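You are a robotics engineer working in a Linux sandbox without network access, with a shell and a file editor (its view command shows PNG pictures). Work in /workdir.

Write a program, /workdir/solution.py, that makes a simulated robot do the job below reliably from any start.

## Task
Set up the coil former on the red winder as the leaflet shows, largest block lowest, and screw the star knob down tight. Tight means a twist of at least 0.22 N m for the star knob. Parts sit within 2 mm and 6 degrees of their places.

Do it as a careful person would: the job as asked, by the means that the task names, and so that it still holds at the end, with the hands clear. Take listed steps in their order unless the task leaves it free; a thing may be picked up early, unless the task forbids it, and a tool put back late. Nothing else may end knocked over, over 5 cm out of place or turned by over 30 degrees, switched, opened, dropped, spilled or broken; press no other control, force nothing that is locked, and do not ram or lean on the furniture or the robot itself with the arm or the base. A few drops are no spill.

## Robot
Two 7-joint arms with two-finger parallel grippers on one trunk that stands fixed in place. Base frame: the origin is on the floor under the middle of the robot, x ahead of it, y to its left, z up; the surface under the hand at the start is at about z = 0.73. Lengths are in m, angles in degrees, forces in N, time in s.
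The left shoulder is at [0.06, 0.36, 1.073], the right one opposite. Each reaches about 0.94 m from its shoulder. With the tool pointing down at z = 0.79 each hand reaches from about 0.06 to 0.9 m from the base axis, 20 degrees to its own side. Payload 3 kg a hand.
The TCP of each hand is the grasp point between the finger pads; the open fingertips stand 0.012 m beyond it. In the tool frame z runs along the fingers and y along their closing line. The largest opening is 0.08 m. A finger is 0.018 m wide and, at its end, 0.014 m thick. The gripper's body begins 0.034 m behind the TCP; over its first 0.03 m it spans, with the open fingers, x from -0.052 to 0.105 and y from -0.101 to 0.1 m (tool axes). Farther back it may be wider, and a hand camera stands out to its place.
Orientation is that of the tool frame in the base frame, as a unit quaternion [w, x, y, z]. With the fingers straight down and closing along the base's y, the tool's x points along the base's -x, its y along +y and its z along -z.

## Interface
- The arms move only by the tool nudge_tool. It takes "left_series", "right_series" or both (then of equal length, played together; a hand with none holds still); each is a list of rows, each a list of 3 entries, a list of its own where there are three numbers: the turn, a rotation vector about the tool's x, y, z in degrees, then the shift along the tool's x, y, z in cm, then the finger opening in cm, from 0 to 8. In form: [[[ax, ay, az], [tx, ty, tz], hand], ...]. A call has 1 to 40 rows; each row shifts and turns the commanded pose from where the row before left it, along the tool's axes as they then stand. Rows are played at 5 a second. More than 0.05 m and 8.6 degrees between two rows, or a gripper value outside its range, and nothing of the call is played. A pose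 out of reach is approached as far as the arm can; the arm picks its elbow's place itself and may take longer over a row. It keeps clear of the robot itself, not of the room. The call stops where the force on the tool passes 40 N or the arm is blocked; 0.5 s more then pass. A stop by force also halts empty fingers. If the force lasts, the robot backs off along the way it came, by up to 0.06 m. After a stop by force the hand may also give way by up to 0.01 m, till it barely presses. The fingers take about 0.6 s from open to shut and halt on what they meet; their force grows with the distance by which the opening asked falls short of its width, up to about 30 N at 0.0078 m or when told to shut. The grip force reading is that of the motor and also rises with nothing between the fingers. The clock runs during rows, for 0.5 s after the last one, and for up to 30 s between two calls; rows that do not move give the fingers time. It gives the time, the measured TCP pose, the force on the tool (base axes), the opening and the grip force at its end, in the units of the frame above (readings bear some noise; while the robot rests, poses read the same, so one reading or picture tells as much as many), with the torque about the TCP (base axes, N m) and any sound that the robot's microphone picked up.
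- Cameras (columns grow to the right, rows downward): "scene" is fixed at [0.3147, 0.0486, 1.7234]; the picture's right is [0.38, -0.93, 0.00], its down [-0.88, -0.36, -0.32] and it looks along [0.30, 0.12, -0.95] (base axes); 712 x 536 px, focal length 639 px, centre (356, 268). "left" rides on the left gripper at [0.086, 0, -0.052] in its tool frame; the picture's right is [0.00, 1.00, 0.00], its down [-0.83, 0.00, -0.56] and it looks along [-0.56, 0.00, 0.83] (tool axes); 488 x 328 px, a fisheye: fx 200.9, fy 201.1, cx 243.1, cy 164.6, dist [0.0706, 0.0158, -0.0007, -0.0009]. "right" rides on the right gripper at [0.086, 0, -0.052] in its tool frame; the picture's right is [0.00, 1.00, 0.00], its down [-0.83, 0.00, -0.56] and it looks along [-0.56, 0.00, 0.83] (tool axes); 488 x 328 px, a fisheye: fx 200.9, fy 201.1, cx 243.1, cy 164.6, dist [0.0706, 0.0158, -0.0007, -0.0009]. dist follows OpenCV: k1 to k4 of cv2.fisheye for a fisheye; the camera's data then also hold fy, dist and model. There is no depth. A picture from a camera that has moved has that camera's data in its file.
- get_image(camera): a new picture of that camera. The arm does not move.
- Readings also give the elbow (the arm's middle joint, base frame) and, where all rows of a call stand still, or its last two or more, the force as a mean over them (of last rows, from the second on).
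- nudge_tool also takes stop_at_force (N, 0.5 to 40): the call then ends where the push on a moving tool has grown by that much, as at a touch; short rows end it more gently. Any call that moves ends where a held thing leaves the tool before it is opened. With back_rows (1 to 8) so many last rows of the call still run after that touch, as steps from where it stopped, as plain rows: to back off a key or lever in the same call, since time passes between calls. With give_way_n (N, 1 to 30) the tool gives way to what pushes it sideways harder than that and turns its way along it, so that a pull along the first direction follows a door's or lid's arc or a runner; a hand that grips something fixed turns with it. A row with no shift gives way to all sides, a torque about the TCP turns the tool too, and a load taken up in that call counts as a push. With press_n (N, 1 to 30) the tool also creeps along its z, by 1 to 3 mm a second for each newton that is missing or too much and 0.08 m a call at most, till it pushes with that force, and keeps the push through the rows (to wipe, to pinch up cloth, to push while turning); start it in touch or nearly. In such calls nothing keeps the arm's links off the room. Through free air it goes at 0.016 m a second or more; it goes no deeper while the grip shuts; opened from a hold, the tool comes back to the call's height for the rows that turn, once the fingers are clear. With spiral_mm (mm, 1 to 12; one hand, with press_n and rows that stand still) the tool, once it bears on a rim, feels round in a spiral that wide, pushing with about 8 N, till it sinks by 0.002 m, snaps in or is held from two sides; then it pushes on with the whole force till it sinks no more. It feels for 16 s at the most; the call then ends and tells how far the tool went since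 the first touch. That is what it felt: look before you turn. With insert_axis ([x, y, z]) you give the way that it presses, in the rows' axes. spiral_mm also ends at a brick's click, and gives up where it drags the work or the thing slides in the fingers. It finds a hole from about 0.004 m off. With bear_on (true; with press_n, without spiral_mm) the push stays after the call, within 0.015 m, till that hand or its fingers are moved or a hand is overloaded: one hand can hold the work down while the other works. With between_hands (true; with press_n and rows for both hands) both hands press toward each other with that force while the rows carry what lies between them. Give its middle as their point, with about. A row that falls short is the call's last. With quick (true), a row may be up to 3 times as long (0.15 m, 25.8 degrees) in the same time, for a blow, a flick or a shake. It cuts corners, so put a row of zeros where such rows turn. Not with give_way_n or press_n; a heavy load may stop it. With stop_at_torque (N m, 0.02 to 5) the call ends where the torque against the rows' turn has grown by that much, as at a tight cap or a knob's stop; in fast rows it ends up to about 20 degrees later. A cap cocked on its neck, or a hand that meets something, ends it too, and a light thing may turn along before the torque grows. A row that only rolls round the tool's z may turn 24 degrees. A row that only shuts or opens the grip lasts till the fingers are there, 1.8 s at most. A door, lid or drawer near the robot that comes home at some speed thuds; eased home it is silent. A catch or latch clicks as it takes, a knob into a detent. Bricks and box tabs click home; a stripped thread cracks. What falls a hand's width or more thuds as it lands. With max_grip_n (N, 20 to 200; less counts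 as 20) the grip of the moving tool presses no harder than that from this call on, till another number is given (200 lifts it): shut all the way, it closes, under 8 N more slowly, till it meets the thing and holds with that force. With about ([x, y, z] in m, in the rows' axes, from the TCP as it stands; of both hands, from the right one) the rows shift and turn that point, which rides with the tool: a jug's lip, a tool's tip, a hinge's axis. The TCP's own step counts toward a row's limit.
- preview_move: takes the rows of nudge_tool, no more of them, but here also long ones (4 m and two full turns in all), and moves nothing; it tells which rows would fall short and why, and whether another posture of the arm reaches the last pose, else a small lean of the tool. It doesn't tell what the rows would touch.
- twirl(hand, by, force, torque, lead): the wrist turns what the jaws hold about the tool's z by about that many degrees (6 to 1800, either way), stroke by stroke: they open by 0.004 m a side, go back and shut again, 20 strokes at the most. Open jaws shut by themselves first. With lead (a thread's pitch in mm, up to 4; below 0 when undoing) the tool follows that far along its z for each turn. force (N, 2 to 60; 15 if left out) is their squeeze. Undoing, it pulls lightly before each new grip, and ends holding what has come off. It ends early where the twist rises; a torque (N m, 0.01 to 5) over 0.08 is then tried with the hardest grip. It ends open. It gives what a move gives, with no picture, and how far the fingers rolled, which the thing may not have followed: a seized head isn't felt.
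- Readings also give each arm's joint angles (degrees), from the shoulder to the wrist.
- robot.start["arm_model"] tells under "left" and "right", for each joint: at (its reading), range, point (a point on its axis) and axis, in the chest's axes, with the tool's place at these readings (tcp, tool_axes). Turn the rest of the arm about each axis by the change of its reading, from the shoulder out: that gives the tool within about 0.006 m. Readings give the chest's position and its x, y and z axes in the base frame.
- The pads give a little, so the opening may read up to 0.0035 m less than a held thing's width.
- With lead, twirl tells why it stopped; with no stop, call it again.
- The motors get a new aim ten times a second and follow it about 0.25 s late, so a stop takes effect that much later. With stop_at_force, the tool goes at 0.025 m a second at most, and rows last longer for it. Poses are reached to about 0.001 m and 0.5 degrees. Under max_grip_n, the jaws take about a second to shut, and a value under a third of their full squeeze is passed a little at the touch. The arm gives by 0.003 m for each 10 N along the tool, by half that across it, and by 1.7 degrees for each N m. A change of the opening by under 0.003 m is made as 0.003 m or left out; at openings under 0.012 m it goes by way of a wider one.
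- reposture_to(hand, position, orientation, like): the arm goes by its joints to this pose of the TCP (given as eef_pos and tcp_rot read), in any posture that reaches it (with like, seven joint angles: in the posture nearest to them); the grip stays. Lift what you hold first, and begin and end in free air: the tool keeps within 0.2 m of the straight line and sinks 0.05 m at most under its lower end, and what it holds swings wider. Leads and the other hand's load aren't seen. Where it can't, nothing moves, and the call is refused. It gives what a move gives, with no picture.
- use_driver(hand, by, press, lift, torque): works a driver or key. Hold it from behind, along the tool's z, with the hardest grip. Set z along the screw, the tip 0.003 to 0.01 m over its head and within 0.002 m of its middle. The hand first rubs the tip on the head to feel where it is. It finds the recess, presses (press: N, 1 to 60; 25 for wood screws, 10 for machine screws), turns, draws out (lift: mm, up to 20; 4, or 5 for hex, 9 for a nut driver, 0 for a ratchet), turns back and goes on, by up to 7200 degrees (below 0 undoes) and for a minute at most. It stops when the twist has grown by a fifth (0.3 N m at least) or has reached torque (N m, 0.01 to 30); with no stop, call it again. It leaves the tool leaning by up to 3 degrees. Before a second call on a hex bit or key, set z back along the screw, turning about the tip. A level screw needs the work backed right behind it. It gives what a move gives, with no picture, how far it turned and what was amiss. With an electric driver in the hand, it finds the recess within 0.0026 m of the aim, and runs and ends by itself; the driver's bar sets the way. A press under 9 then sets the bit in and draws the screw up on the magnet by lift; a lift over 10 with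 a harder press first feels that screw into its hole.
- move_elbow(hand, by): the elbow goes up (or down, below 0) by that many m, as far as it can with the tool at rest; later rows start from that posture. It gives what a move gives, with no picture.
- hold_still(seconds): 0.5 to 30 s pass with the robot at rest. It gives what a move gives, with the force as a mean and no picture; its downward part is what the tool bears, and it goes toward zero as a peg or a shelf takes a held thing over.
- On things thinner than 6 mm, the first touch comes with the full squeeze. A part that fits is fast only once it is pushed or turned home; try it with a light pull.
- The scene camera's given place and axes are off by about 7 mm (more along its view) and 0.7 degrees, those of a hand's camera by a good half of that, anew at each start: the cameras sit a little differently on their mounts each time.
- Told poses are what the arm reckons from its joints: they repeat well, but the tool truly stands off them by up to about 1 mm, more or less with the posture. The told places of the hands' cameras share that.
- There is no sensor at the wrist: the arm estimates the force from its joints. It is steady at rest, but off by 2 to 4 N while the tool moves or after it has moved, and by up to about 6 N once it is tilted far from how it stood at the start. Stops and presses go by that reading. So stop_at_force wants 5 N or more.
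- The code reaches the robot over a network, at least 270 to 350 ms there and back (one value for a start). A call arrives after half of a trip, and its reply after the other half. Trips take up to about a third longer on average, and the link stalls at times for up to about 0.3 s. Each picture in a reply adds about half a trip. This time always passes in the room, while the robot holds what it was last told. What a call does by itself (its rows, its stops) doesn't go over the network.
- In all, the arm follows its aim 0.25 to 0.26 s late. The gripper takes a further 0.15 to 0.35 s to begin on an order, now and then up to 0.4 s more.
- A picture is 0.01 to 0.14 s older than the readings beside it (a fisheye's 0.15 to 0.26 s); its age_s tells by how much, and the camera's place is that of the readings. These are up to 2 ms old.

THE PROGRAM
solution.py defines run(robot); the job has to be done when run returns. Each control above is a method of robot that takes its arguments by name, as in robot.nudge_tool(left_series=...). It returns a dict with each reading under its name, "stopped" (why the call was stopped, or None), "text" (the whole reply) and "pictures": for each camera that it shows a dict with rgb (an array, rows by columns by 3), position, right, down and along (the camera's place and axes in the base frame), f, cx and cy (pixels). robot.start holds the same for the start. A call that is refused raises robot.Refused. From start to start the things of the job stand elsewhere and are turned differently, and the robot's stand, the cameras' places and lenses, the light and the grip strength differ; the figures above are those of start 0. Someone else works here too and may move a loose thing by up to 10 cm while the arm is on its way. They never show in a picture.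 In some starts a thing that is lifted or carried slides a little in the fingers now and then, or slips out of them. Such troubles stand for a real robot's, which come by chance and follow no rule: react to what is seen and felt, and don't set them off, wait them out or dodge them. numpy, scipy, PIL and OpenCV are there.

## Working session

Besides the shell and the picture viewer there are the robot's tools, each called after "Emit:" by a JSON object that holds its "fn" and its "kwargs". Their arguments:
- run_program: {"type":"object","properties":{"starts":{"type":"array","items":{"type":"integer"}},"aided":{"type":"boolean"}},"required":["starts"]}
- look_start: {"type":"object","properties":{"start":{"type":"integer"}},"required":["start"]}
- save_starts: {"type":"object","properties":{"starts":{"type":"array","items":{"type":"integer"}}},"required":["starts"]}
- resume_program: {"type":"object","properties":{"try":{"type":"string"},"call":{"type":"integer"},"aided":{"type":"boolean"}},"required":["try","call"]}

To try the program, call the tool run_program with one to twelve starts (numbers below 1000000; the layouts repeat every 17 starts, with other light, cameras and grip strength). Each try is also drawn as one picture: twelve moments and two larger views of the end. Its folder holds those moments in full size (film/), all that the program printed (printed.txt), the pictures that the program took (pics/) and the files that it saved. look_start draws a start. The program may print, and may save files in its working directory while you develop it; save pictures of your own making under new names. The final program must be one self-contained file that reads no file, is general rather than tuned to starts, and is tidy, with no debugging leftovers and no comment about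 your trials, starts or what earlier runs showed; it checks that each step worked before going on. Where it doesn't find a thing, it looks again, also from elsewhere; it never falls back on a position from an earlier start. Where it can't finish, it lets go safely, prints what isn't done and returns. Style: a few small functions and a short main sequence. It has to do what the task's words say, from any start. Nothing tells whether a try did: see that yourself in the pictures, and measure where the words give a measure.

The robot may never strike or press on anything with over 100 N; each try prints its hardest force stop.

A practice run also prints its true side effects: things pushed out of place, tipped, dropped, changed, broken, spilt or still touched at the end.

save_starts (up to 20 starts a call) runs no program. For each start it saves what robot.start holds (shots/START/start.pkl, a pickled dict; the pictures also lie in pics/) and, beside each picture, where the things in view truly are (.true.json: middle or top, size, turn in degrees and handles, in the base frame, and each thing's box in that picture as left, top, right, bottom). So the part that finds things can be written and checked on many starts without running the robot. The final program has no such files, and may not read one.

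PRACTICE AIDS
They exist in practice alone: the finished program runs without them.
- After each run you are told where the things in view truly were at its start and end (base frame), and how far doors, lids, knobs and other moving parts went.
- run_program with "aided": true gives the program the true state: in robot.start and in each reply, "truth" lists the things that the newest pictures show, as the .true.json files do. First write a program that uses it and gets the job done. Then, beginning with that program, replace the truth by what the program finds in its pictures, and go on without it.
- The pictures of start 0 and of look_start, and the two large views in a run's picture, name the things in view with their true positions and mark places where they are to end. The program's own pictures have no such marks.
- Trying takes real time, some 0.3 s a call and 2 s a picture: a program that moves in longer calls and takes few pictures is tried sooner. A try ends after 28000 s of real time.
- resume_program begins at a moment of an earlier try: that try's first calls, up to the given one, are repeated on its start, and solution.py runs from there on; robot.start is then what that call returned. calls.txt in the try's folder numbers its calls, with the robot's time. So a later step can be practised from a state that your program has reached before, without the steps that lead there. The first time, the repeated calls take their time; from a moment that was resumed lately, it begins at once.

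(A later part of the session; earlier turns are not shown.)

```bash
cd /workdir/dev; ls; wc -l p*.py; cat build.sh; cat p1_vision.py
```

```text
a.txt
a0.txt
b.txt
base.py
build.sh
cases.pkl
collect.py
det.pkl
dr.py
drops.pkl
drops.py
drops2.py
ed.py
exp.py
fa.pkl
fb.pkl
geo.py
lint.py
loads.py
loadsA.pkl
loadsB.pkl
m1.png
m2.png
m3.png
mkresume.py
mont.py
mounts.pkl
notes.py
off.py
old
p1_vision.py
p2_hand.py
p3_bench.py
p4_plan.py
p5_steps.py
replay.py
resume.py
rp.py
scenes.pkl
scenes_old.pkl
shim.py
show.py
solution_016.py
t1.py
t10.py
t11.py
t12.py
t13.py
t14.py
t15.py
t15b.py
t15old.py
t16.py
t17.py
t18.py
t19.py
t2.py
t20.py
t21.py
t22.py
t23.py
t24.py
t25.py
t26.py
t27.py
t28.py
t29.py
t3.py
t30.py
t31.py
t32.py
t33.py
t34.py
t35.py
t36.py
t37.py
t38.py
t39.py
t4.py
t40.py
t41.py
t42.py
t5.py
t6.py
t7.py
t8.py
t9.py
truth.py
  482 p1_vision.py
  107 p2_hand.py
  166 p3_bench.py
  146 p4_plan.py
  268 p5_steps.py
 1169 total
#!/bin/bash
# dev build: with logging;  "build.sh final": tidy file without debug lines
cd /workdir/dev
if [ "$1" = final ]; then cat p[1-9]_*.py | grep -v '^ *debug(' > ../solution.py; else cat p[1-9]_*.py $1 shim.py > ../solution.py; fi
python3 -m py_compile ../solution.py && wc -l ../solution.py
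python3 lint.py
"""Stacks the coil former on the red winder and screws the star knob tight.

Things are found by fitting their shapes to the hand cameras' pictures. Poses
are 4 x 4 matrices in the base frame; lengths are in m and angles in degrees.
"""
from collections import namedtuple
from contextlib import suppress
from functools import lru_cache
from itertools import product, takewhile
from operator import itemgetter

import cv2
import numpy as np
from numpy.linalg import inv, norm
from scipy.spatial.transform import Rotation

TABLE_ABOUT = 0.73
RIB, FACEPLATE, PIN_TOP, STUD_TOP = 0.014, 0.072, 0.132, 0.146  # over the table
TRAVEL = STUD_TOP + 0.05  # height of the TCP at which a load clears everything
FINGERTIP, WIDEST = 0.0126, 0.08
STRETCH = 0.711  # from shoulder to wrist, with the elbow still a little bent
SPIRAL_TRAVEL = 0.08
THREAD_MM = 1.25
TIGHT_NM, AIM_NM = 0.22, 0.4
SURE = 0.64  # the least score of a shape that fits the right thing
OVERTURNED = 42  # a tilt from which a thing has to be set upright first
NEAR_RIGHT, FAR_LEFT = (0.26, -0.65), (1.25, 0.75)  # corners of the area that is searched
LOOKOUTS = [(0.5, 0.35), (0.5, 0.1), (0.48, -0.12), (0.7, -0.15), (0.7, 0.45), (0.35, -0.3)]

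# How far a pose may be from its guess: shifts and turns in the thing's own axes.
LYING = np.array([0.005, 0.005, 0.0003, 0.3, 0.3, 8])
TUMBLED = np.array([0.008, 0.008, 0.008, 18, 14, 14])
LEANING = np.array([0.02, 0.008, 0.008, 2, 4, 4])
HELD = np.array([0.005, 0.002, 0.003, 3, 6, 6])
THREADED = np.array([0.001, 0.001, 0.003, 1.5, 1.5, 6])
BOLTED = np.array([0.01, 0.01, 0.01, 0.02, 0.02, 5])
MOUNTED = np.array([0.004, 0.004, 0.004, 0.5, 0.5, 0.5])

first = itemgetter(0)


class Unfinished(Exception):
    """The job cannot be taken any further."""


class Setback(Exception):
    """A step went wrong, and can be tried again after a fresh look."""


# ---------------------------------------------------------------- geometry

def frame(place=(0, 0, 0), turn=(0, 0, 0)):
    """Pose, or stack of poses, from a place and a rotation vector."""
    place, turn = np.broadcast_arrays(np.array(place, float), np.array(turn, float))
    pose = np.tile(np.eye(4), place.shape[:-1] + (1, 1))
    pose[..., :3, :3] = Rotation.from_rotvec(turn.copy(), degrees=True).as_matrix()
    pose[..., :3, 3] = place
    return pose


def spin(x=0, y=0, z=0):
    return frame(turn=(x, y, z))


def shift(x=0, y=0, z=0):
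    return frame((x, y, z))


def turn_of(pose):
    return Rotation.from_matrix(pose[:3, :3]).as_rotvec(degrees=True)


def yaw_of(pose):
    return np.degrees(np.arctan2(pose[1, 0], pose[0, 0]))


def tilt_of(pose):
    return np.degrees(np.arccos(np.clip(pose[2, 2], -1, 1)))


def apart(a, b):
    return norm(a[:3, 3] - b[:3, 3])


def placed(pose, points):
    return points @ np.swapaxes(pose[..., :3, :3], -1, -2) + pose[..., None, :3, 3]


STILL, DOWN = np.eye(4), spin(y=180)


def at_height(pose, z):
    return shift(z=z - pose[2, 3]) @ pose


def tool_at(place, yaw=0, pitch=0, roll=0):
    """Tool pose with the fingers down; pitch raises the hand's camera."""
    return frame(place, (0, 0, yaw)) @ DOWN @ spin(y=pitch) @ spin(x=roll)


Slab = namedtuple("Slab", "length width low high x y radius", defaults=(0, 0, 0))


def gap(solids, points, rising=True):
    """Least distance of points from the (slabs, pose); with rising, on their way up as well."""
    least = 1.0
    for slabs, pose in solids:
        x, y, z = placed(inv(pose), points).T
        for s in slabs:
            dx, dy = abs(x - s.x) - s.length / 2 + s.radius, abs(y - s.y) - s.width / 2 + s.radius
            side = np.where((dx > 0) & (dy > 0), np.sqrt(dx * dx + dy * dy), np.maximum(dx, dy)) - s.radius
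            over = z - s.high if rising else np.maximum(z - s.high, s.low - z)
            least = min(least, np.maximum(side, over).min())
    return least


def hidden(solids, points, eye):
    """Which points have one of the (slabs, pose) between them and the eye."""
    out = np.zeros(len(points), bool)
    for slabs, pose in solids:
        local = placed(inv(pose), points).T
        way = placed(inv(pose), eye[None]).T - local + 1e-9
        for s in slabs:
            a = (np.c_[[s.x - s.length / 2, s.y - s.width / 2, s.low]] - local) / way
            b = (np.c_[[s.x + s.length / 2, s.y + s.width / 2, s.high]] - local) / way
            enter, leave = np.minimum(a, b).max(0), np.maximum(a, b).min(0)
            out |= (enter > 1e-3) & (enter < np.minimum(leave, 1))
    return out


# ------------------------------------------------------------------ shapes

def stadium(length, width):
    angle = np.radians(np.linspace(-90, 90, 9))
    end = np.c_[length - width + width * np.cos(angle), width * np.sin(angle)] / 2
    return np.r_[end, -end]


def rectangle(length, width):
    return np.array([[1, -1], [1, 1], [-1, 1], [-1, -1]]) * [length / 2, width / 2]


def circle(radius, centre=(0, 0), lobes=0.0, corners=12):
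    angle = np.arange(corners) * 2 * np.pi / corners
    radii = radius / np.cos(np.pi / corners) + lobes * np.cos(5 * angle)
    return np.c_[radii * np.cos(angle), radii * np.sin(angle)] + centre


def rim(outline, z, wall=0.0, spacing=0.005):
    """Edge samples: point, outward normal, and height of the wall's other rim."""
    rows = []
    for a, b in zip(outline, np.roll(outline, -1, 0)):
        count, (dx, dy) = int(norm(b - a) / spacing) + 1, (b - a) / norm(b - a)
        rows += [[*(a + (b - a) * (i + 0.5) / count), z, dy, -dx, 0, wall] for i in range(count)]
    return np.array(rows)


def prism(outline, low, high):
    return np.r_[rim(outline, high, low - high), rim(outline, low, high - low)]


def colour_probes(outline, low, high, margin, count=30):
    """Points just inside an outline and, to go with each, points just outside its two rims."""
    ring = rim(outline, 0)
    ring = ring[np.linspace(0, len(ring), count, endpoint=False).astype(int)]
    return [ring[:, :3] + [0, 0, z] + out * (margin * ring[:, 3:6] + [0, 0, 0.0012 * up])
            for out in (-1, 1) for z, up in ((low, -1), (high, 1))]


class Shape:
    """A thing's colour, visible edges and bulk, in its own axes."""

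    def __init__(self, name, colour, outline, low, high, slabs, details=(), probes=None):
        self.name, self.colour, self.slabs, self.top = name, colour, slabs, high
        self.length, self.width = np.ptp(outline, axis=0).tolist()
        self.bottom = min(s.low for s in slabs)
        self.edges = np.vstack([prism(outline, low, high), *details])
        self.hull = self.edges[:, :3]
        self.probes = np.vstack(probes or colour_probes(outline, low, high, max(0.002, self.width / 30)))


def knob_probes():
    """The knob is black from its hub to its top, except for the brass bush there."""
    body, hub, under, bush = (rim(circle(radius, corners=30), z)[:, :3] for radius, z in (
        (0.0125, 0.009), (0.008, -0.009), (0.012, -0.0135), (0.0054, 0.0115)))
    *_, low, high = colour_probes(circle(0.017, lobes=0.002, corners=30), -0.003, 0.0125, 0.002)
    deep = body.copy()
    deep[::6], low[::3], high[::3] = hub[::6], under[::3], bush[::3]
    return [deep, body, low, high]


def holed_part(name, colour, length, width, height):
    top = height / 2
    holes = [rim(circle(r, (x, 0)), top) for x, r in ((-0.024, 0.0036), (0, 0.0045), (0.024, 0.0036))]
    slab = Slab(length, width, -top, top, radius=width / 2)
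    return Shape(name, colour, stadium(length, width), -top, top, [slab], holes)


STACK = [holed_part("large block", "wood", 0.112, 0.044, 0.016),
         holed_part("first divider", "brown", 0.128, 0.058, 0.004),
         holed_part("medium block", "wood", 0.094, 0.036, 0.016),
         holed_part("second divider", "brown", 0.128, 0.058, 0.004),
         holed_part("small block", "wood", 0.076, 0.028, 0.016),
         holed_part("cheek plate", "pale", 0.128, 0.058, 0.006)]
KNOB = Shape("star knob", "black", circle(0.017, lobes=0.0022, corners=40), 0, 0.0095,
             [Slab(0.034, 0.034, 0, 0.0095, radius=0.013), Slab(0.02, 0.02, -0.0115, 0.0115, radius=0.01)],
             [prism(circle(0.01), -0.0115, -0.002), rim(circle(0.015, lobes=0.0022, corners=25), 0.0115),
              rim(circle(0.0066, corners=24), 0.0115), rim(circle(0.004, corners=16), 0.0115)], knob_probes())
WINDER = Shape("winder", "pale", stadium(0.128, 0.058), FACEPLATE - 0.006, FACEPLATE,
               [Slab(0.124, 0.104, 0, 0.008), Slab(0.088, 0.072, 0, 0.06),  # base, housing
                Slab(0.114, 0.094, 0, 0.0125),  # bolt heads
                Slab(0.128, 0.058, FACEPLATE - 0.006, FACEPLATE, radius=0.029),
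                Slab(0.056, 0.01, FACEPLATE, PIN_TOP), Slab(0.012, 0.012, FACEPLATE, STUD_TOP),
                Slab(0.008, 0.03, 0.035, 0.043, 0, 0.05),  # crank: shaft, arm, handle
                Slab(0.058, 0.008, 0.024, 0.043, 0.025, 0.062),
                Slab(0.016, 0.042, 0.019, 0.036, 0.052, 0.083)],
               [prism(rectangle(0.1238, 0.104), 0.0015, 0.008),
                *(rim(circle(0.00485, bolt), 0.0129) for bolt in rectangle(0.104, 0.084))])
LEAFLET = Shape("leaflet", "pale", rectangle(0.42, 0.3), -0.001, 0,
                [Slab(0.44, 0.32, -0.1, 0.008)])
RACK = [Slab(0.1, 0.028, 0, RIB, 0, y) for y in (-0.09, 0, 0.09)]  # the ribs under the three plates
BOARD = Slab(0.1, 0.224, 0, 0.007)


def resting_poses(shape, fallen=False):
    """The ways a thing rests over a point of the table."""
    if shape is LEAFLET:
        return [shift(z=0.007) @ spin(x=60) @ shift(y=shape.width / 2)]
    poses = [shift(z=z - shape.bottom) for z in (0, RIB, 2 * RIB)[:2 + fallen]]
    if fallen:
        poses += [shift(z=shape.width / 2) @ spin(x=tilt) for tilt in (-90, -60, 60, 90)]
        poses += [poses[0] @ DOWN] * (shape is KNOB)
    return poses


def hand_slabs(opening):
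    """The gripper in tool axes; its camera sees the first five slabs."""
    fingers = [slab for side in (1, -1) for slab in (
        Slab(0.019, 0.014, -0.012, FINGERTIP, 0, side * (opening / 2 + 0.007)),
        Slab(0.021, 0.024, -0.034, -0.008, 0, side * (opening / 2 + 0.016)))]
    return fingers + [Slab(0.042, 0.206, -0.06, -0.034), Slab(0.064, 0.208, -0.15, -0.06),
                      Slab(0.11, 0.11, -0.28, -0.1), Slab(0.026, 0.08, -0.115, -0.055, -0.04),
                      Slab(0.05, 0.016, -0.115, -0.06, 0.055), Slab(0.04, 0.03, -0.085, -0.037, 0.092)]


@lru_cache
def hand_points(opening):
    points = []
    for s in hand_slabs(opening):
        spans = [(s.x - s.length / 2, s.x + s.length / 2), (s.y - s.width / 2, s.y + s.width / 2),
                 (s.low, s.high)]
        spacing = 0.009 if s.high > -0.05 else 0.02
        grid = np.array(list(product(*(np.linspace(a, b, int((b - a) / spacing) + 2) for a, b in spans))))
        points.append(grid[((grid == grid.min(0)) | (grid == grid.max(0))).any(1)])
    return np.vstack(points)


# The drum of the wrist joint, in tool axes with x turned toward the elbow.
WRIST = placed(shift(0.088, 0, -0.207) @ spin(x=90), np.array(
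    [[*point, z] for z in np.linspace(-0.06, 0.13, 9) for point in (*circle(0.05), *circle(0.022))]))


# ------------------------------------------------------------------ vision

def colour_masks(rgb):
    """Sorts pixels by their colour relative to the green mat."""
    logs = np.log(cv2.GaussianBlur(rgb, (0, 0), 0.7) + 8)
    tones = np.dstack([logs[..., 0] - logs[..., 1], logs[..., 2] - logs[..., 1], logs.mean(2)])
    lit = cv2.blur(tones, (7, 7))[tones[..., 2] > 4]
    redness = lit[:, 0] + lit[:, 1] / 2
    tones -= np.median(lit[redness < np.percentile(redness, 30)], axis=0)
    contrast = norm(tones[..., :2], axis=2)
    red, blue, light = np.moveaxis(tones - [0.115, 0.055, 0], 2, 0)  # from grey
    hue = np.degrees(np.arctan2(-blue, red))
    green = (red < -0.055) | ((red < -0.03) & (blue < -0.03))
    dull = green | (np.hypot(red, blue) < np.interp(light, (-1, -0.6), (0.23, 0.12)))
    vivid = ~dull & (contrast > 0.55 * cv2.dilate(contrast, np.ones((5, 5))))
    shade = cv2.blur(light * green, (41, 41)) / (cv2.blur(1.0 * green, (41, 41)) + 0.05)
    return {"mat": green, "pale": dull & ~green & (light > -0.55),
            "black": dull & (light - shade < np.minimum(1.5 * (red + blue) - 0.1, -0.2)),
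            "red": vivid & (abs(hue) < 9), "brown": vivid & (hue > 9) & (hue < 43),
            "wood": vivid & (hue > 43) & (hue < 100)}


class View:
    """A hand camera's picture, with the state of that hand."""

    def __init__(self, picture, mount, tool, opening):
        self.masks = colour_masks(np.float32(picture["rgb"]))
        self.rgb = np.float32(picture["rgb"] * (125 / np.median(picture["rgb"])))
        self.mount, self.tool = mount, tool
        self.hand = (hand_slabs(opening)[:5], tool)
        axes = Rotation.from_matrix(np.c_[picture["right"], picture["down"], picture["along"]])
        self.told = frame(picture["position"], axes.as_rotvec(degrees=True))
        self.focal = np.array([picture["f"], picture["fy"]])
        self.centre = np.array([picture["cx"], picture["cy"]])
        self.lens = [*picture["dist"][::-1], 1]

    @property
    def camera(self):
        return self.told @ self.mount

    def pixels(self, points, correction=np.eye(4)):
        local = placed(inv(self.camera @ correction), points)
        side = np.hypot(local[..., :1], local[..., 1:2]) + 1e-12
        angle = np.minimum(np.arctan2(side, local[..., 2:]), 1.6)
        return local[..., :2] / side * angle * np.polyval(self.lens, angle ** 2) * self.focal + self.centre

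    def points(self, pixels, z):
        """Where the pixels' rays come down to the height z."""
        flat = (pixels - self.centre) / self.focal + 1e-9
        side, angles = norm(flat, axis=1, keepdims=True), np.linspace(0, 1.5, 200)
        angle = np.interp(side, angles * np.polyval(self.lens, angles ** 2), angles)
        rays = np.c_[flat / side * np.sin(angle), np.cos(angle)] @ self.camera[:3, :3].T
        return self.camera[:3, 3] + rays * abs(self.camera[2, 3] - z) / np.maximum(-rays[:, 2:], 0.05)

    def covers(self, pixels):
        off = pixels - self.centre
        return (abs(off[..., 1]) < self.rgb.shape[0] / 2 - 5) & (norm(off, axis=-1) < 0.475 * self.rgb.shape[1])

    def share(self, colour, points):
        """The share of the points that show that colour."""
        return read(np.float32(self.masks[colour]), self.pixels(points)[None]).mean()

    def patch(self, colour, z):
        """Area and place, at the height z, of the largest patch of that colour."""
        *_, stats, middles = cv2.connectedComponentsWithStats(cv2.erode(np.uint8(self.masks[colour]), None))
        stats[0] = 0
        return max(zip(stats[:, cv2.CC_STAT_AREA], self.points(middles, z)), key=first)

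    def evidence(self, colour, solids, z):
        """Per pixel: 1 for that colour, -1 for another, 0 where the height z is out of sight."""
        grid = np.dstack(np.meshgrid(*(np.arange(1.5, n, 4) for n in self.rgb.shape[1::-1])))
        blocked = hidden([self.hand, *solids], self.points(grid.reshape(-1, 2), z), self.camera[:3, 3])
        clear = np.float32(self.covers(grid) & ~blocked.reshape(grid.shape[:2]))
        return (cv2.resize(clear, self.rgb.shape[1::-1]) > 0.9) * np.float32(2 * self.masks[colour] - 1)


def read(image, pixels, mode=cv2.INTER_LINEAR):
    return cv2.remap(image, np.float32(pixels), None, mode)


def match(shape, poses, sights):
    """How well the shape at each pose fits the colours in (view, evidence); 1 at best."""
    total = seen = 0
    for view, evidence in sights:
        values = read(evidence, view.pixels(placed(poses, shape.probes))).reshape(len(poses), 2, 2, -1)
        inside, outside = values.min(2).swapaxes(0, 1)
        weight = abs(inside * outside) > 0
        total, seen = total + (weight * (inside - outside)).mean(1) / 2, seen + weight.mean(1)
    return total / np.maximum(seen, 0.6)


def climb(shape, guesses, spread, sights):
    """Random local search, from the best of the guesses, for the best colour match."""
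    guess = guesses[match(shape, guesses, sights).argmax()]
    random, best = np.random.default_rng(0), np.zeros((1, 6))
    for scale in (1, 1, 0.7, 0.5, 0.35, 0.2, 0.1):
        trials = np.r_[best, np.resize(best, (320, 6)) + random.normal(size=(320, 6)) * scale]
        poses = guess @ frame(*np.hsplit(trials * spread, 2))
        order = np.argsort(0.003 * (trials ** 2).sum(1) - match(shape, poses, sights))
        best = trials[order[:8]]
    return poses[order[0]]


Edges = namedtuple("Edges", "local found across strength vagueness")


def find_edges(view, shape, pose, solids, reach):
    """Pairs the visible edge samples with the picture's edges within reach of them."""
    eye = view.camera[:3, 3]
    local, outward, wall = shape.edges[:, :3], shape.edges[:, 3:6], shape.edges[:, 6]
    sight = placed(inv(pose), eye[None]) - local
    wall_seen = (wall != 0) & ((sight * outward).sum(1) > 0)
    pixels, ahead, twin = (view.pixels(placed(pose, local + step)) for step in (
        0, 1e-4 * np.cross([0, 0, 1], outward), np.outer(wall, [0, 0, 1])))
    across = (ahead - pixels)[:, ::-1] * [1, -1] / norm(ahead - pixels, axis=1, keepdims=True)
    # Two rims that are too close to tell apart count as one vague edge between them.
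    between = abs(((twin - pixels) * across).sum(1))
    merged = wall_seen & (between < 3.5)
    local = local + np.outer(merged * wall / 2, [0, 0, 1])
    pixels = view.pixels(placed(pose, local))
    seen = (wall_seen | ((sight[:, 2] > 0) == (wall <= 0))) & view.covers(pixels)
    seen &= ~hidden([view.hand, (shape.slabs, pose), *solids], placed(pose, local), eye)

    span = max(reach * view.focal[0] / norm(sight, axis=1).mean(), 1.2 + reach * 600)
    steps = np.arange(-span - 1, span + 1, 0.25)
    profile = read(view.rgb, pixels[:, None] + across[:, None] * steps[:, None], cv2.INTER_CUBIC)
    slope, steps = norm(profile[:, 4:] - profile[:, :-4], axis=2), steps[3:-3]
    before, here, after = slope[:, :-2], slope[:, 1:-1], slope[:, 2:]
    peaks = here * (here >= before) * (here > after)
    best = np.arange(len(peaks)), (peaks * np.exp(-(steps / span) ** 2)).argmax(1)
    finer = (before - after)[best] / ((before - 2 * here + after)[best] - 1e-6) / 8
    found = pixels + across * (steps[best[1]] + finer.clip(-0.2, 0.2))[:, None]
    strength, vagueness = ((peaks[best] - 4) / 20).clip(0, 1), 0.3 + merged * between / 3
    return Edges(*(values[seen] for values in (local, found, across, strength, vagueness)))


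def fit(shape, guess, pose, spread, views, solids, calibrate=False):
    """Fits the shape's edges, and with calibrate the camera's place on its mount as well.

    Returns the pose and the share of the visible edges that the pictures bear out.
    """
    def misses(x):
        moved, correction = guess @ frame(x[:, :3], x[:, 3:6]), frame(x[:, 6:9], x[:, 9:])
        return np.hstack([((view.pixels(placed(moved, e.local), correction) - e.found) * e.across).sum(2)
                          for view, e in zip(views, edges)])

    scale, off = np.r_[spread, MOUNTED * calibrate] + 1e-12, inv(guess) @ pose
    x = np.r_[off[:3, 3], turn_of(off), np.zeros(6)]
    for reach in (0.003, 0.002, 0.001, 0.0005, 0.0005):
        edges = [find_edges(view, shape, pose, solids, reach) for view in views]
        *_, strength, vagueness = map(np.concatenate, zip(*edges))
        for _ in range(3):
            miss, *nudged = misses(x + 0.01 * np.r_[np.zeros((1, 12)), np.diag(scale)]) / vagueness
            trust = strength / np.hypot(1, miss / (1 + 1000 * reach))
            slopes = (nudged - miss) / 0.01 * trust
            x -= scale * np.linalg.solve(slopes @ slopes.T + 9 * np.eye(12), slopes @ (miss * trust) + 9 * x / scale)
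        pose = guess @ frame(x[:3], x[3:6])
        views[0].mount[:], x[6:] = views[0].mount @ frame(x[6:9], x[9:]), 0
    return pose, np.exp(-(miss / 2.8) ** 2) @ np.sqrt(strength) / max(len(miss), 20)


def showing(shape, pose, sights):
    """The three nearest sights in which the shape at that pose would show."""
    shares = [abs(read(evidence, view.pixels(placed(pose, shape.probes))[None])).mean() for view, evidence in sights]
    plain = [sight for sight, share in zip(sights, shares) if share > (0.2 if shape is LEAFLET else 0.45)]
    return sorted(plain, key=lambda sight: apart(sight[0].camera, pose))[:3]


def locate(shape, guess, spread, sights, solids, tries=1):
    """The shape's best pose near the guess, as (score, pose); the right thing scores over SURE."""
    def scored(start):
        pose, support = fit(shape, guess, start, spread, [view for view, _ in sights], solids)
        return (2 * support + match(shape, pose[None], sights)[0]) / 3, pose

    best = scored(climb(shape, guess[None], spread, sights))
    for n, nudge in enumerate(np.random.default_rng(0).normal(0, spread / 3, (tries - 1, 6))):
        nudge = frame(nudge[:3], nudge[3:])
        # Colours mislead where the background is alike, so some fits start without them.
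        starts = guess @ shift(*(3 * nudge[:3, 3] * (n > 0))), climb(shape, best[1][None] @ nudge, spread / 3, sights)
        best = max(best, *map(scored, starts), key=first)
    return best


def candidates(shape, sight, table, rests):
    """The few best places anywhere in a (view, evidence) for each resting pose of the shape."""
    view, evidence = sight
    dense = cv2.blur(np.float32(evidence > 0), (5, 5)) > (0.3 if shape is KNOB else 0.6)
    cell = 0.02 if shape is LEAFLET else 0.006
    yaws = np.arange(-180, 0, 18 if shape is KNOB else 12)
    for rest in rests:
        spots = view.points(np.argwhere(dense)[:, ::-1], table + rest[2, 3] + shape.top)[:, :2]
        spots = spots[(norm(spots - view.camera[:2, 3], axis=1) < 0.75) & (spots > NEAR_RIGHT).all(1)
                      & (spots < FAR_LEFT).all(1)]
        spots = np.unique(np.round(spots / cell), axis=0)[:30000] * cell
        if len(spots):
            places = frame(np.c_[spots, np.full(len(spots), table)])
            places = places[np.argsort(-match(shape, places @ spin(z=-90) @ rest, [sight]))[:1000]]
            poses = np.concatenate([places @ spin(z=yaw) @ rest for yaw in yaws])
            scores = match(shape, poses, [sight])
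            for _ in range(3):
                if scores.max() > 0.35:
                    yield scores.max(), poses[scores.argmax()]
                    scores[norm(poses[:, :3, 3] - poses[scores.argmax(), :3, 3], axis=1) < shape.width] = 0


def calibrate(shape, spot, spread, views, solids):
    """From views all round a thing near the spot, fits the camera's place and the thing's pose."""
    sights = [(view, view.evidence(shape.colour, solids, spot[2] + shape.top)) for view in views]
    near, mount = np.arange(-0.06, 0.06, 0.008), views[0].mount
    mount[:] = STILL
    places = frame([spot + [x, y, 0] for x, y in product(near, near)])
    pose = climb(shape, np.concatenate([places @ spin(z=yaw) for yaw in range(-180, 0, 12)]), spread, sights)
    # A camera off its place sees the thing displaced, in a direction that turns with the hand.
    seeming = np.hstack([climb(shape, pose[None], LYING, [sight])[:2, 3] for sight in sights])
    effects = np.vstack([np.c_[np.eye(2), -view.camera[:2, :3]] for view in views])
    pose[:2, 3], mount[:3, 3] = np.split(np.linalg.lstsq(effects, seeming, rcond=0.2)[0], [2])
    pose = climb(shape, pose[None], spread / 3, sights)
    for _ in range(2):
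        pose, support = fit(shape, at_height(pose, spot[2]), pose, spread, views, solids, calibrate=True)
    return pose, support
```

```bash
cd /workdir/dev; cat p2_hand.py p3_bench.py
```

```text
# ------------------------------------------------------------------- hands

class Hand:
    """One arm with its gripper and camera."""

    def __init__(self, robot, name):
        self.robot, self.name, self.reply = robot, name, robot.start
        self.side = 1 if name == "left" else -1
        self.shoulder = np.add(robot.start["chest position"], [0.06, 0.36 * self.side, 0])
        self.parked = tool_at([0.35, 0.5 * self.side, 1.05])
        self.mount, self.calibrated = np.eye(4), False
        self.opening, self.load = WIDEST, None  # load: the held thing's pose in tool axes

    def reading(self, what):
        return self.reply[f"{self.name}_{what}"]

    @property
    def tool(self):
        turn = Rotation.from_quat(np.roll(self.reading("tcp_rot"), -1))
        return frame(self.reading("eef_pos"), turn.as_rotvec(degrees=True))

    @property
    def holding(self):
        return self.load is not None and self.reading("width") > 0.01

    def look(self):
        picture = self.robot.get_image(camera=self.name)["pictures"][self.name]
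        return View(picture, self.mount, self.tool, self.reading("width"))

    def easy_yaw(self, pose):
        """The tool's yaw at that place with the wrist in the middle of its range."""
        x, y, _ = pose[:3, 3] - self.shoulder
        return np.degrees(np.arctan2(y, x)) - 45 * self.side

    def coordinates(self, pose):
        """Place, yaw, pitch and roll as for tool_at, with the yaw in the wrist's range."""
        yaw, pitch, roll = Rotation.from_matrix((pose @ DOWN)[:3, :3]).as_euler("ZYX", degrees=True)
        easy = self.easy_yaw(pose)
        return np.r_[pose[:3, 3], easy + (yaw - easy + 180) % 360 - 180, pitch, -roll]

    def wrist_turn(self, pose):
        return self.coordinates(pose)[3] - self.easy_yaw(pose)

    def spare_reach(self, pose):
        x, y, z = placed(inv(pose), self.shoulder[None])[0]
        return STRETCH - np.hypot(z + 0.207, np.hypot(x, y) - 0.088)

    def reaches(self, pose, spare=0.0):
        outward = (pose[:3, 3] - self.shoulder)[:2]  # pointing far that way brings the wrist down
        return (self.spare_reach(pose) > spare and abs(self.wrist_turn(pose)) < 150
                and pose[:2, 2] @ outward < 0.6 * norm(outward))

    def body(self, pose, opening):
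        """Points all over the gripper and the wrist, with the tool at that pose."""
        x, y, _ = placed(inv(pose), self.shoulder[None] + [0, 0, 0.3])[0]
        wrist = pose @ spin(z=np.degrees(np.arctan2(y, x)) + 6 * self.side)
        return np.r_[placed(pose, hand_points(opening)), placed(wrist, WRIST)]

    def order(self, control, **arguments):
        """Calls one of the robot's controls; returns why the call was stopped, if it was."""
        try:
            self.reply = control(**arguments)
        except self.robot.Refused as refusal:
            raise Setback(refusal) from None
        if "left the tool" in (self.reply["stopped"] or ""):
            self.load = None
        return self.reply["stopped"]

    def play(self, steps, **options):
        """Plays relative poses as rows."""
        rows = [[turn_of(step).tolist(), (100 * step[:3, 3]).tolist(), 100 * float(self.opening)] for step in steps]
        return self.order(self.robot.nudge_tool, **{f"{self.name}_series": rows}, **options)

    def path(self, goal, pace=1.0):
        a, b = self.coordinates(self.tool), self.coordinates(goal)
        count = int(max(norm((b - a)[:3]) / 0.045, abs(b - a)[3:].sum() / 8.4) / pace) + 1
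        return [tool_at(c[:3], *c[3:]) for c in np.linspace(a, b, count + 1)]

    def glide(self, goal, pace=1.0, **options):
        """Moves straight toward the goal; returns whether something stopped the move."""
        path = self.path(goal, pace)
        steps = [inv(before) @ after for before, after in zip(path, path[1:])] + [STILL]
        return any(self.play(steps[i:i + 40], **options) for i in range(0, len(steps), 40))

    def move(self, goal, pace=1.0, within=0.004, **options):
        for _ in range(3):
            if self.glide(goal, pace, **options):
                raise Setback(self.reply["stopped"])
            if apart(self.tool, goal) < within:
                break
        if apart(self.tool, goal) > 0.01:
            raise Setback(f"the {self.name} hand fell short")

    def creep(self, goal):
        """Moves slowly toward the goal, up to a touch; returns whether it got about there."""
        self.glide(goal, 0.06, stop_at_force=8)
        return apart(self.tool, goal) < 0.005

    def press(self, steps, **options):
        """Plays relative poses while bearing lightly down."""
        self.play(steps, press_n=8, insert_axis=(-self.tool[2, :3]).tolist(), **options)

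    def set_fingers(self, opening):
        self.opening = min(opening, WIDEST)
        self.play([STILL] * 4)


# ------------------------------------------------------------------- bench

class Bench:
    """The two hands, and what is known about the things on the table."""

    def __init__(self, robot):
        self.left, self.right = self.hands = Hand(robot, "left"), Hand(robot, "right")
        self.table, self.places, self.rack, self.overviews = TABLE_ABOUT, {}, [], []
        self.loose, self.last_seen, self.tried_grips = [LEAFLET, *STACK, KNOB], {}, []

    def fixtures(self):
        return [(shape.slabs, pose) for shape, pose in self.places.items() if shape not in self.loose]

    def obstacles(self, but=None):
        return self.rack + [(shape.slabs, pose) for shape, pose in self.places.items() if shape is not but]

    def floor(self, points):
        """How low fingertips may go at these places."""
        below = points * [1, 1, 0]
        over_board = gap([([BOARD], pose) for _, pose in self.rack], below) < 0.006
        return self.table + over_board * BOARD.high + 0.0008

    def sights(self, shape, views, z):
        return [(view, view.evidence(shape.colour, self.fixtures(), z)) for view in views]

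    def locate(self, shape, guess, spread, views, tries=4):
        return locate(shape, guess, spread, self.sights(shape, views, guess[2, 3]), self.fixtures(), tries)

    def seat(self, shape):
        """Where a thing belongs on the winder."""
        below = STACK[:[*STACK, KNOB].index(shape)]
        return self.places[WINDER] @ shift(z=FACEPLATE + sum(s.top - s.bottom for s in below) - shape.bottom)

    def fix(self, shape, pose):
        self.loose.remove(shape)
        self.places[shape] = pose

    def travel(self, hand, goal):
        """Takes the hand to the goal, or over it, high enough to clear everything."""
        safe, pace = self.table + TRAVEL, 1
        if hand.holding:
            safe, pace = safe + 0.06 * max(norm((pose @ hand.load)[:2, 2]) for pose in (hand.tool, goal)), 0.7
        if hand.tool[2, 3] < safe - 0.005:
            hand.move(at_height(hand.tool, safe), pace / 2)
        goal = at_height(goal, max(safe, goal[2, 3]))
        if not all(map(hand.reaches, hand.path(goal)[1:-1])):
            inward = shift(*(hand.shoulder - hand.tool[:3, 3])[:2] / 8)
            hand.move(inward @ hand.tool, pace)
            hand.move(inward @ goal, pace)
        if apart(hand.tool, goal) > 0.003 or norm(turn_of(inv(hand.tool) @ goal)) > 1:
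            hand.move(goal, pace)

    def call_in(self, hand):
        """Parks the other hand, to give this one room."""
        for other in self.hands:
            if other is not hand and apart(other.tool, other.parked) > 0.02:
                self.travel(other, other.parked)

    def look_at(self, hand, spot, turn=0, pitch=0, height=TRAVEL):
        """A view from over the spot, or from as near to it as the hand can safely get."""
        self.call_in(hand)
        goal = tool_at([*spot[:2], self.table + height], hand.easy_yaw(shift(*spot)) + turn * hand.side, pitch)
        swept = prism(circle(0.12), 0.03, 0.1)[:, :3]
        for _ in range(60):
            if not hand.reaches(goal, 0.01) or gap(self.obstacles(), swept + goal[:3, 3]) < 0.02:
                goal[:2, 3] += 0.03 * (hand.shoulder + [0.3, 0, 0] - goal[:3, 3])[:2]
        with suppress(Setback):
            self.travel(hand, goal)
        return hand.look()

    def review(self, views):
        """Forgets the loose things that the views show to be gone."""
        for shape in [shape for shape in self.loose if shape in self.places]:
            pose = self.places[shape]
            sights = showing(shape, pose, self.sights(shape, views, self.table))
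            if sights and apart(sights[0][0].camera, pose) < 0.45 and match(shape, pose[None], sights)[0] < 0.25:
                del self.places[shape]

    def finds(self, shape, views, rests, spread, tries=1, level=0):
        """Yields (score, pose, shape) for all that looks like the thing in two of the views or more."""
        sights, tried = self.sights(shape, views, self.table + level), []
        guesses = [guess for sight in sights for guess in candidates(shape, sight, self.table + level, rests)]
        for _, guess in sorted(guesses, key=first, reverse=True):
            near = showing(shape, guess, sights)
            fresh = all(apart(guess, other) > 0.01 or tilt_of(inv(other) @ guess) > 20 for other in tried)
            if fresh and len(near) > 1 and match(shape, guess[None], near)[0] > 0.15:
                tried.append(guess)
                yield *locate(shape, guess, spread, near, self.fixtures(), tries), shape

    def on_stud(self, pose):
        return norm((pose - self.places[WINDER])[:2, 3]) < 0.004 and pose[2, 3] > self.table + FACEPLATE

    def has_room(self, shape, pose):
        """Whether the thing could lie there without being inside the table or something else."""
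        core = placed(pose, np.c_[rectangle(0.6 * shape.length, 0.02), np.zeros(4)])
        return (placed(pose, shape.hull)[:, 2].min() > self.table - 0.006
                and all(apart(pose, other) > 0.0035 for other in self.places.values())
                and gap(self.obstacles(shape), core, rising=False) > -0.003)

    def search(self, views, shapes):
        """Looks for those of the things that are missing; the best fits get their places first."""
        finds = [find for shape in shapes if shape not in self.places
                 for find in self.finds(shape, views, resting_poses(shape), LEANING if shape is LEAFLET else LYING)]
        for score, pose, shape in sorted(finds, key=first, reverse=True):
            if score > SURE and shape not in self.places and all(apart(pose, p) > 0.025 for p in self.places.values()):
                self.places[shape] = pose

    def likeliest(self, shape, views):
        """The best (score, pose) for a thing that may have fallen and lie any way up."""
        perch, flat = self.seat(shape)[2, 3] + shape.bottom - self.table, resting_poses(shape)
        finds = [(score + 0.05, pose) for score, pose, _ in self.finds(shape, views, flat, LYING)]
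        for level, rests in ((0, resting_poses(shape, True)), (perch, flat), (PIN_TOP, flat[:1])):
            for score, pose, _ in self.finds(shape, views, rests, TUMBLED, 2, level):
                finds.append((score, pose @ DOWN if tilt_of(pose) > 90 and shape is not KNOB else pose))
        return max((find for find in finds if self.has_room(shape, find[1])), key=first, default=(0, STILL))

    def views_of(self, spot):
        views = [self.look_at(self.left, spot, turn, height=TRAVEL + 0.02) for turn in (-105, 10, 120)]
        self.review(views)
        return views

    def find(self, shape):
        """Looks where the thing was last seen, and then all over the table, until it is found."""
        winder, best = self.places[WINDER][:3, 3], (0, None)
        for n, spot in enumerate([self.last_seen.get(shape, winder), winder, *LOOKOUTS]):
            if shape not in self.places or LEAFLET not in self.places:
                views = self.views_of(spot)
                self.search(views, [other for other in self.loose if other is not shape])
            if shape not in self.places:
                score, pose = self.likeliest(shape, views)
                if score > max(SURE - 0.06, best[0]) and norm(pose[:2, 3] - spot[:2]) > 0.1:
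                    glimpse, (score, pose) = pose, self.likeliest(shape, self.views_of(pose[:3, 3]))
                    score *= apart(pose, glimpse) < 0.25
                debug("likeliest", shape.name, score, pose)
                best = max(best, (score, pose), key=first)
                if best[0] > SURE + max(0.1 - 0.05 * n, -0.02):
                    self.places[shape] = best[1]
        if shape not in self.places:
            raise Unfinished(f"the {shape.name} is nowhere to be seen")

    def look_round(self, hand, spot):
        stations = (-115, 0), (-35, 0), (-35, 25), (50, -15), (50, 25), (120, 0)
        return [self.look_at(hand, spot, turn, pitch) for turn, pitch in stations]

    def survey(self):
        """Finds the winder, calibrates the left camera on it, and finds the loose things."""
        self.overviews = [self.look_at(self.left, spot, 55, 15, 0.27) for spot in LOOKOUTS[:3]]
        patches = [view.patch("red", self.table + 0.02) for view in self.overviews]
        for _, spot in sorted(patches, key=first, reverse=True):
            views = self.look_round(self.left, spot + [0.03, 0, 0])
            pose, support = calibrate(WINDER, spot + [0.03, 0, -0.02], BOLTED, views, [])
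            if support > SURE:
                break
        else:
            raise Unfinished("the red winder is nowhere to be seen")
        handle = np.linspace([0.052, 0.075, 0.03], [0.052, 0.1, 0.03], 9)
        self.places[WINDER] = max(pose, pose @ spin(z=180),
                                  key=lambda p: sum(view.share("black", placed(p, handle)) for view in views))
        self.table, self.left.calibrated = pose[2, 3], True
        self.search(self.overviews + views[::5], self.loose)
        plates = [self.places[shape] for shape in STACK[1::2] if shape in self.places]
        if sum(plate[2, 3] > self.table + RIB / 2 for plate in plates) == 3:
            yaw = np.unwrap([yaw_of(plate) for plate in plates], period=180).mean()
            self.rack = [(RACK, at_height(frame(np.mean(plates, 0)[:3, 3], (0, 0, yaw)), self.table))]
```

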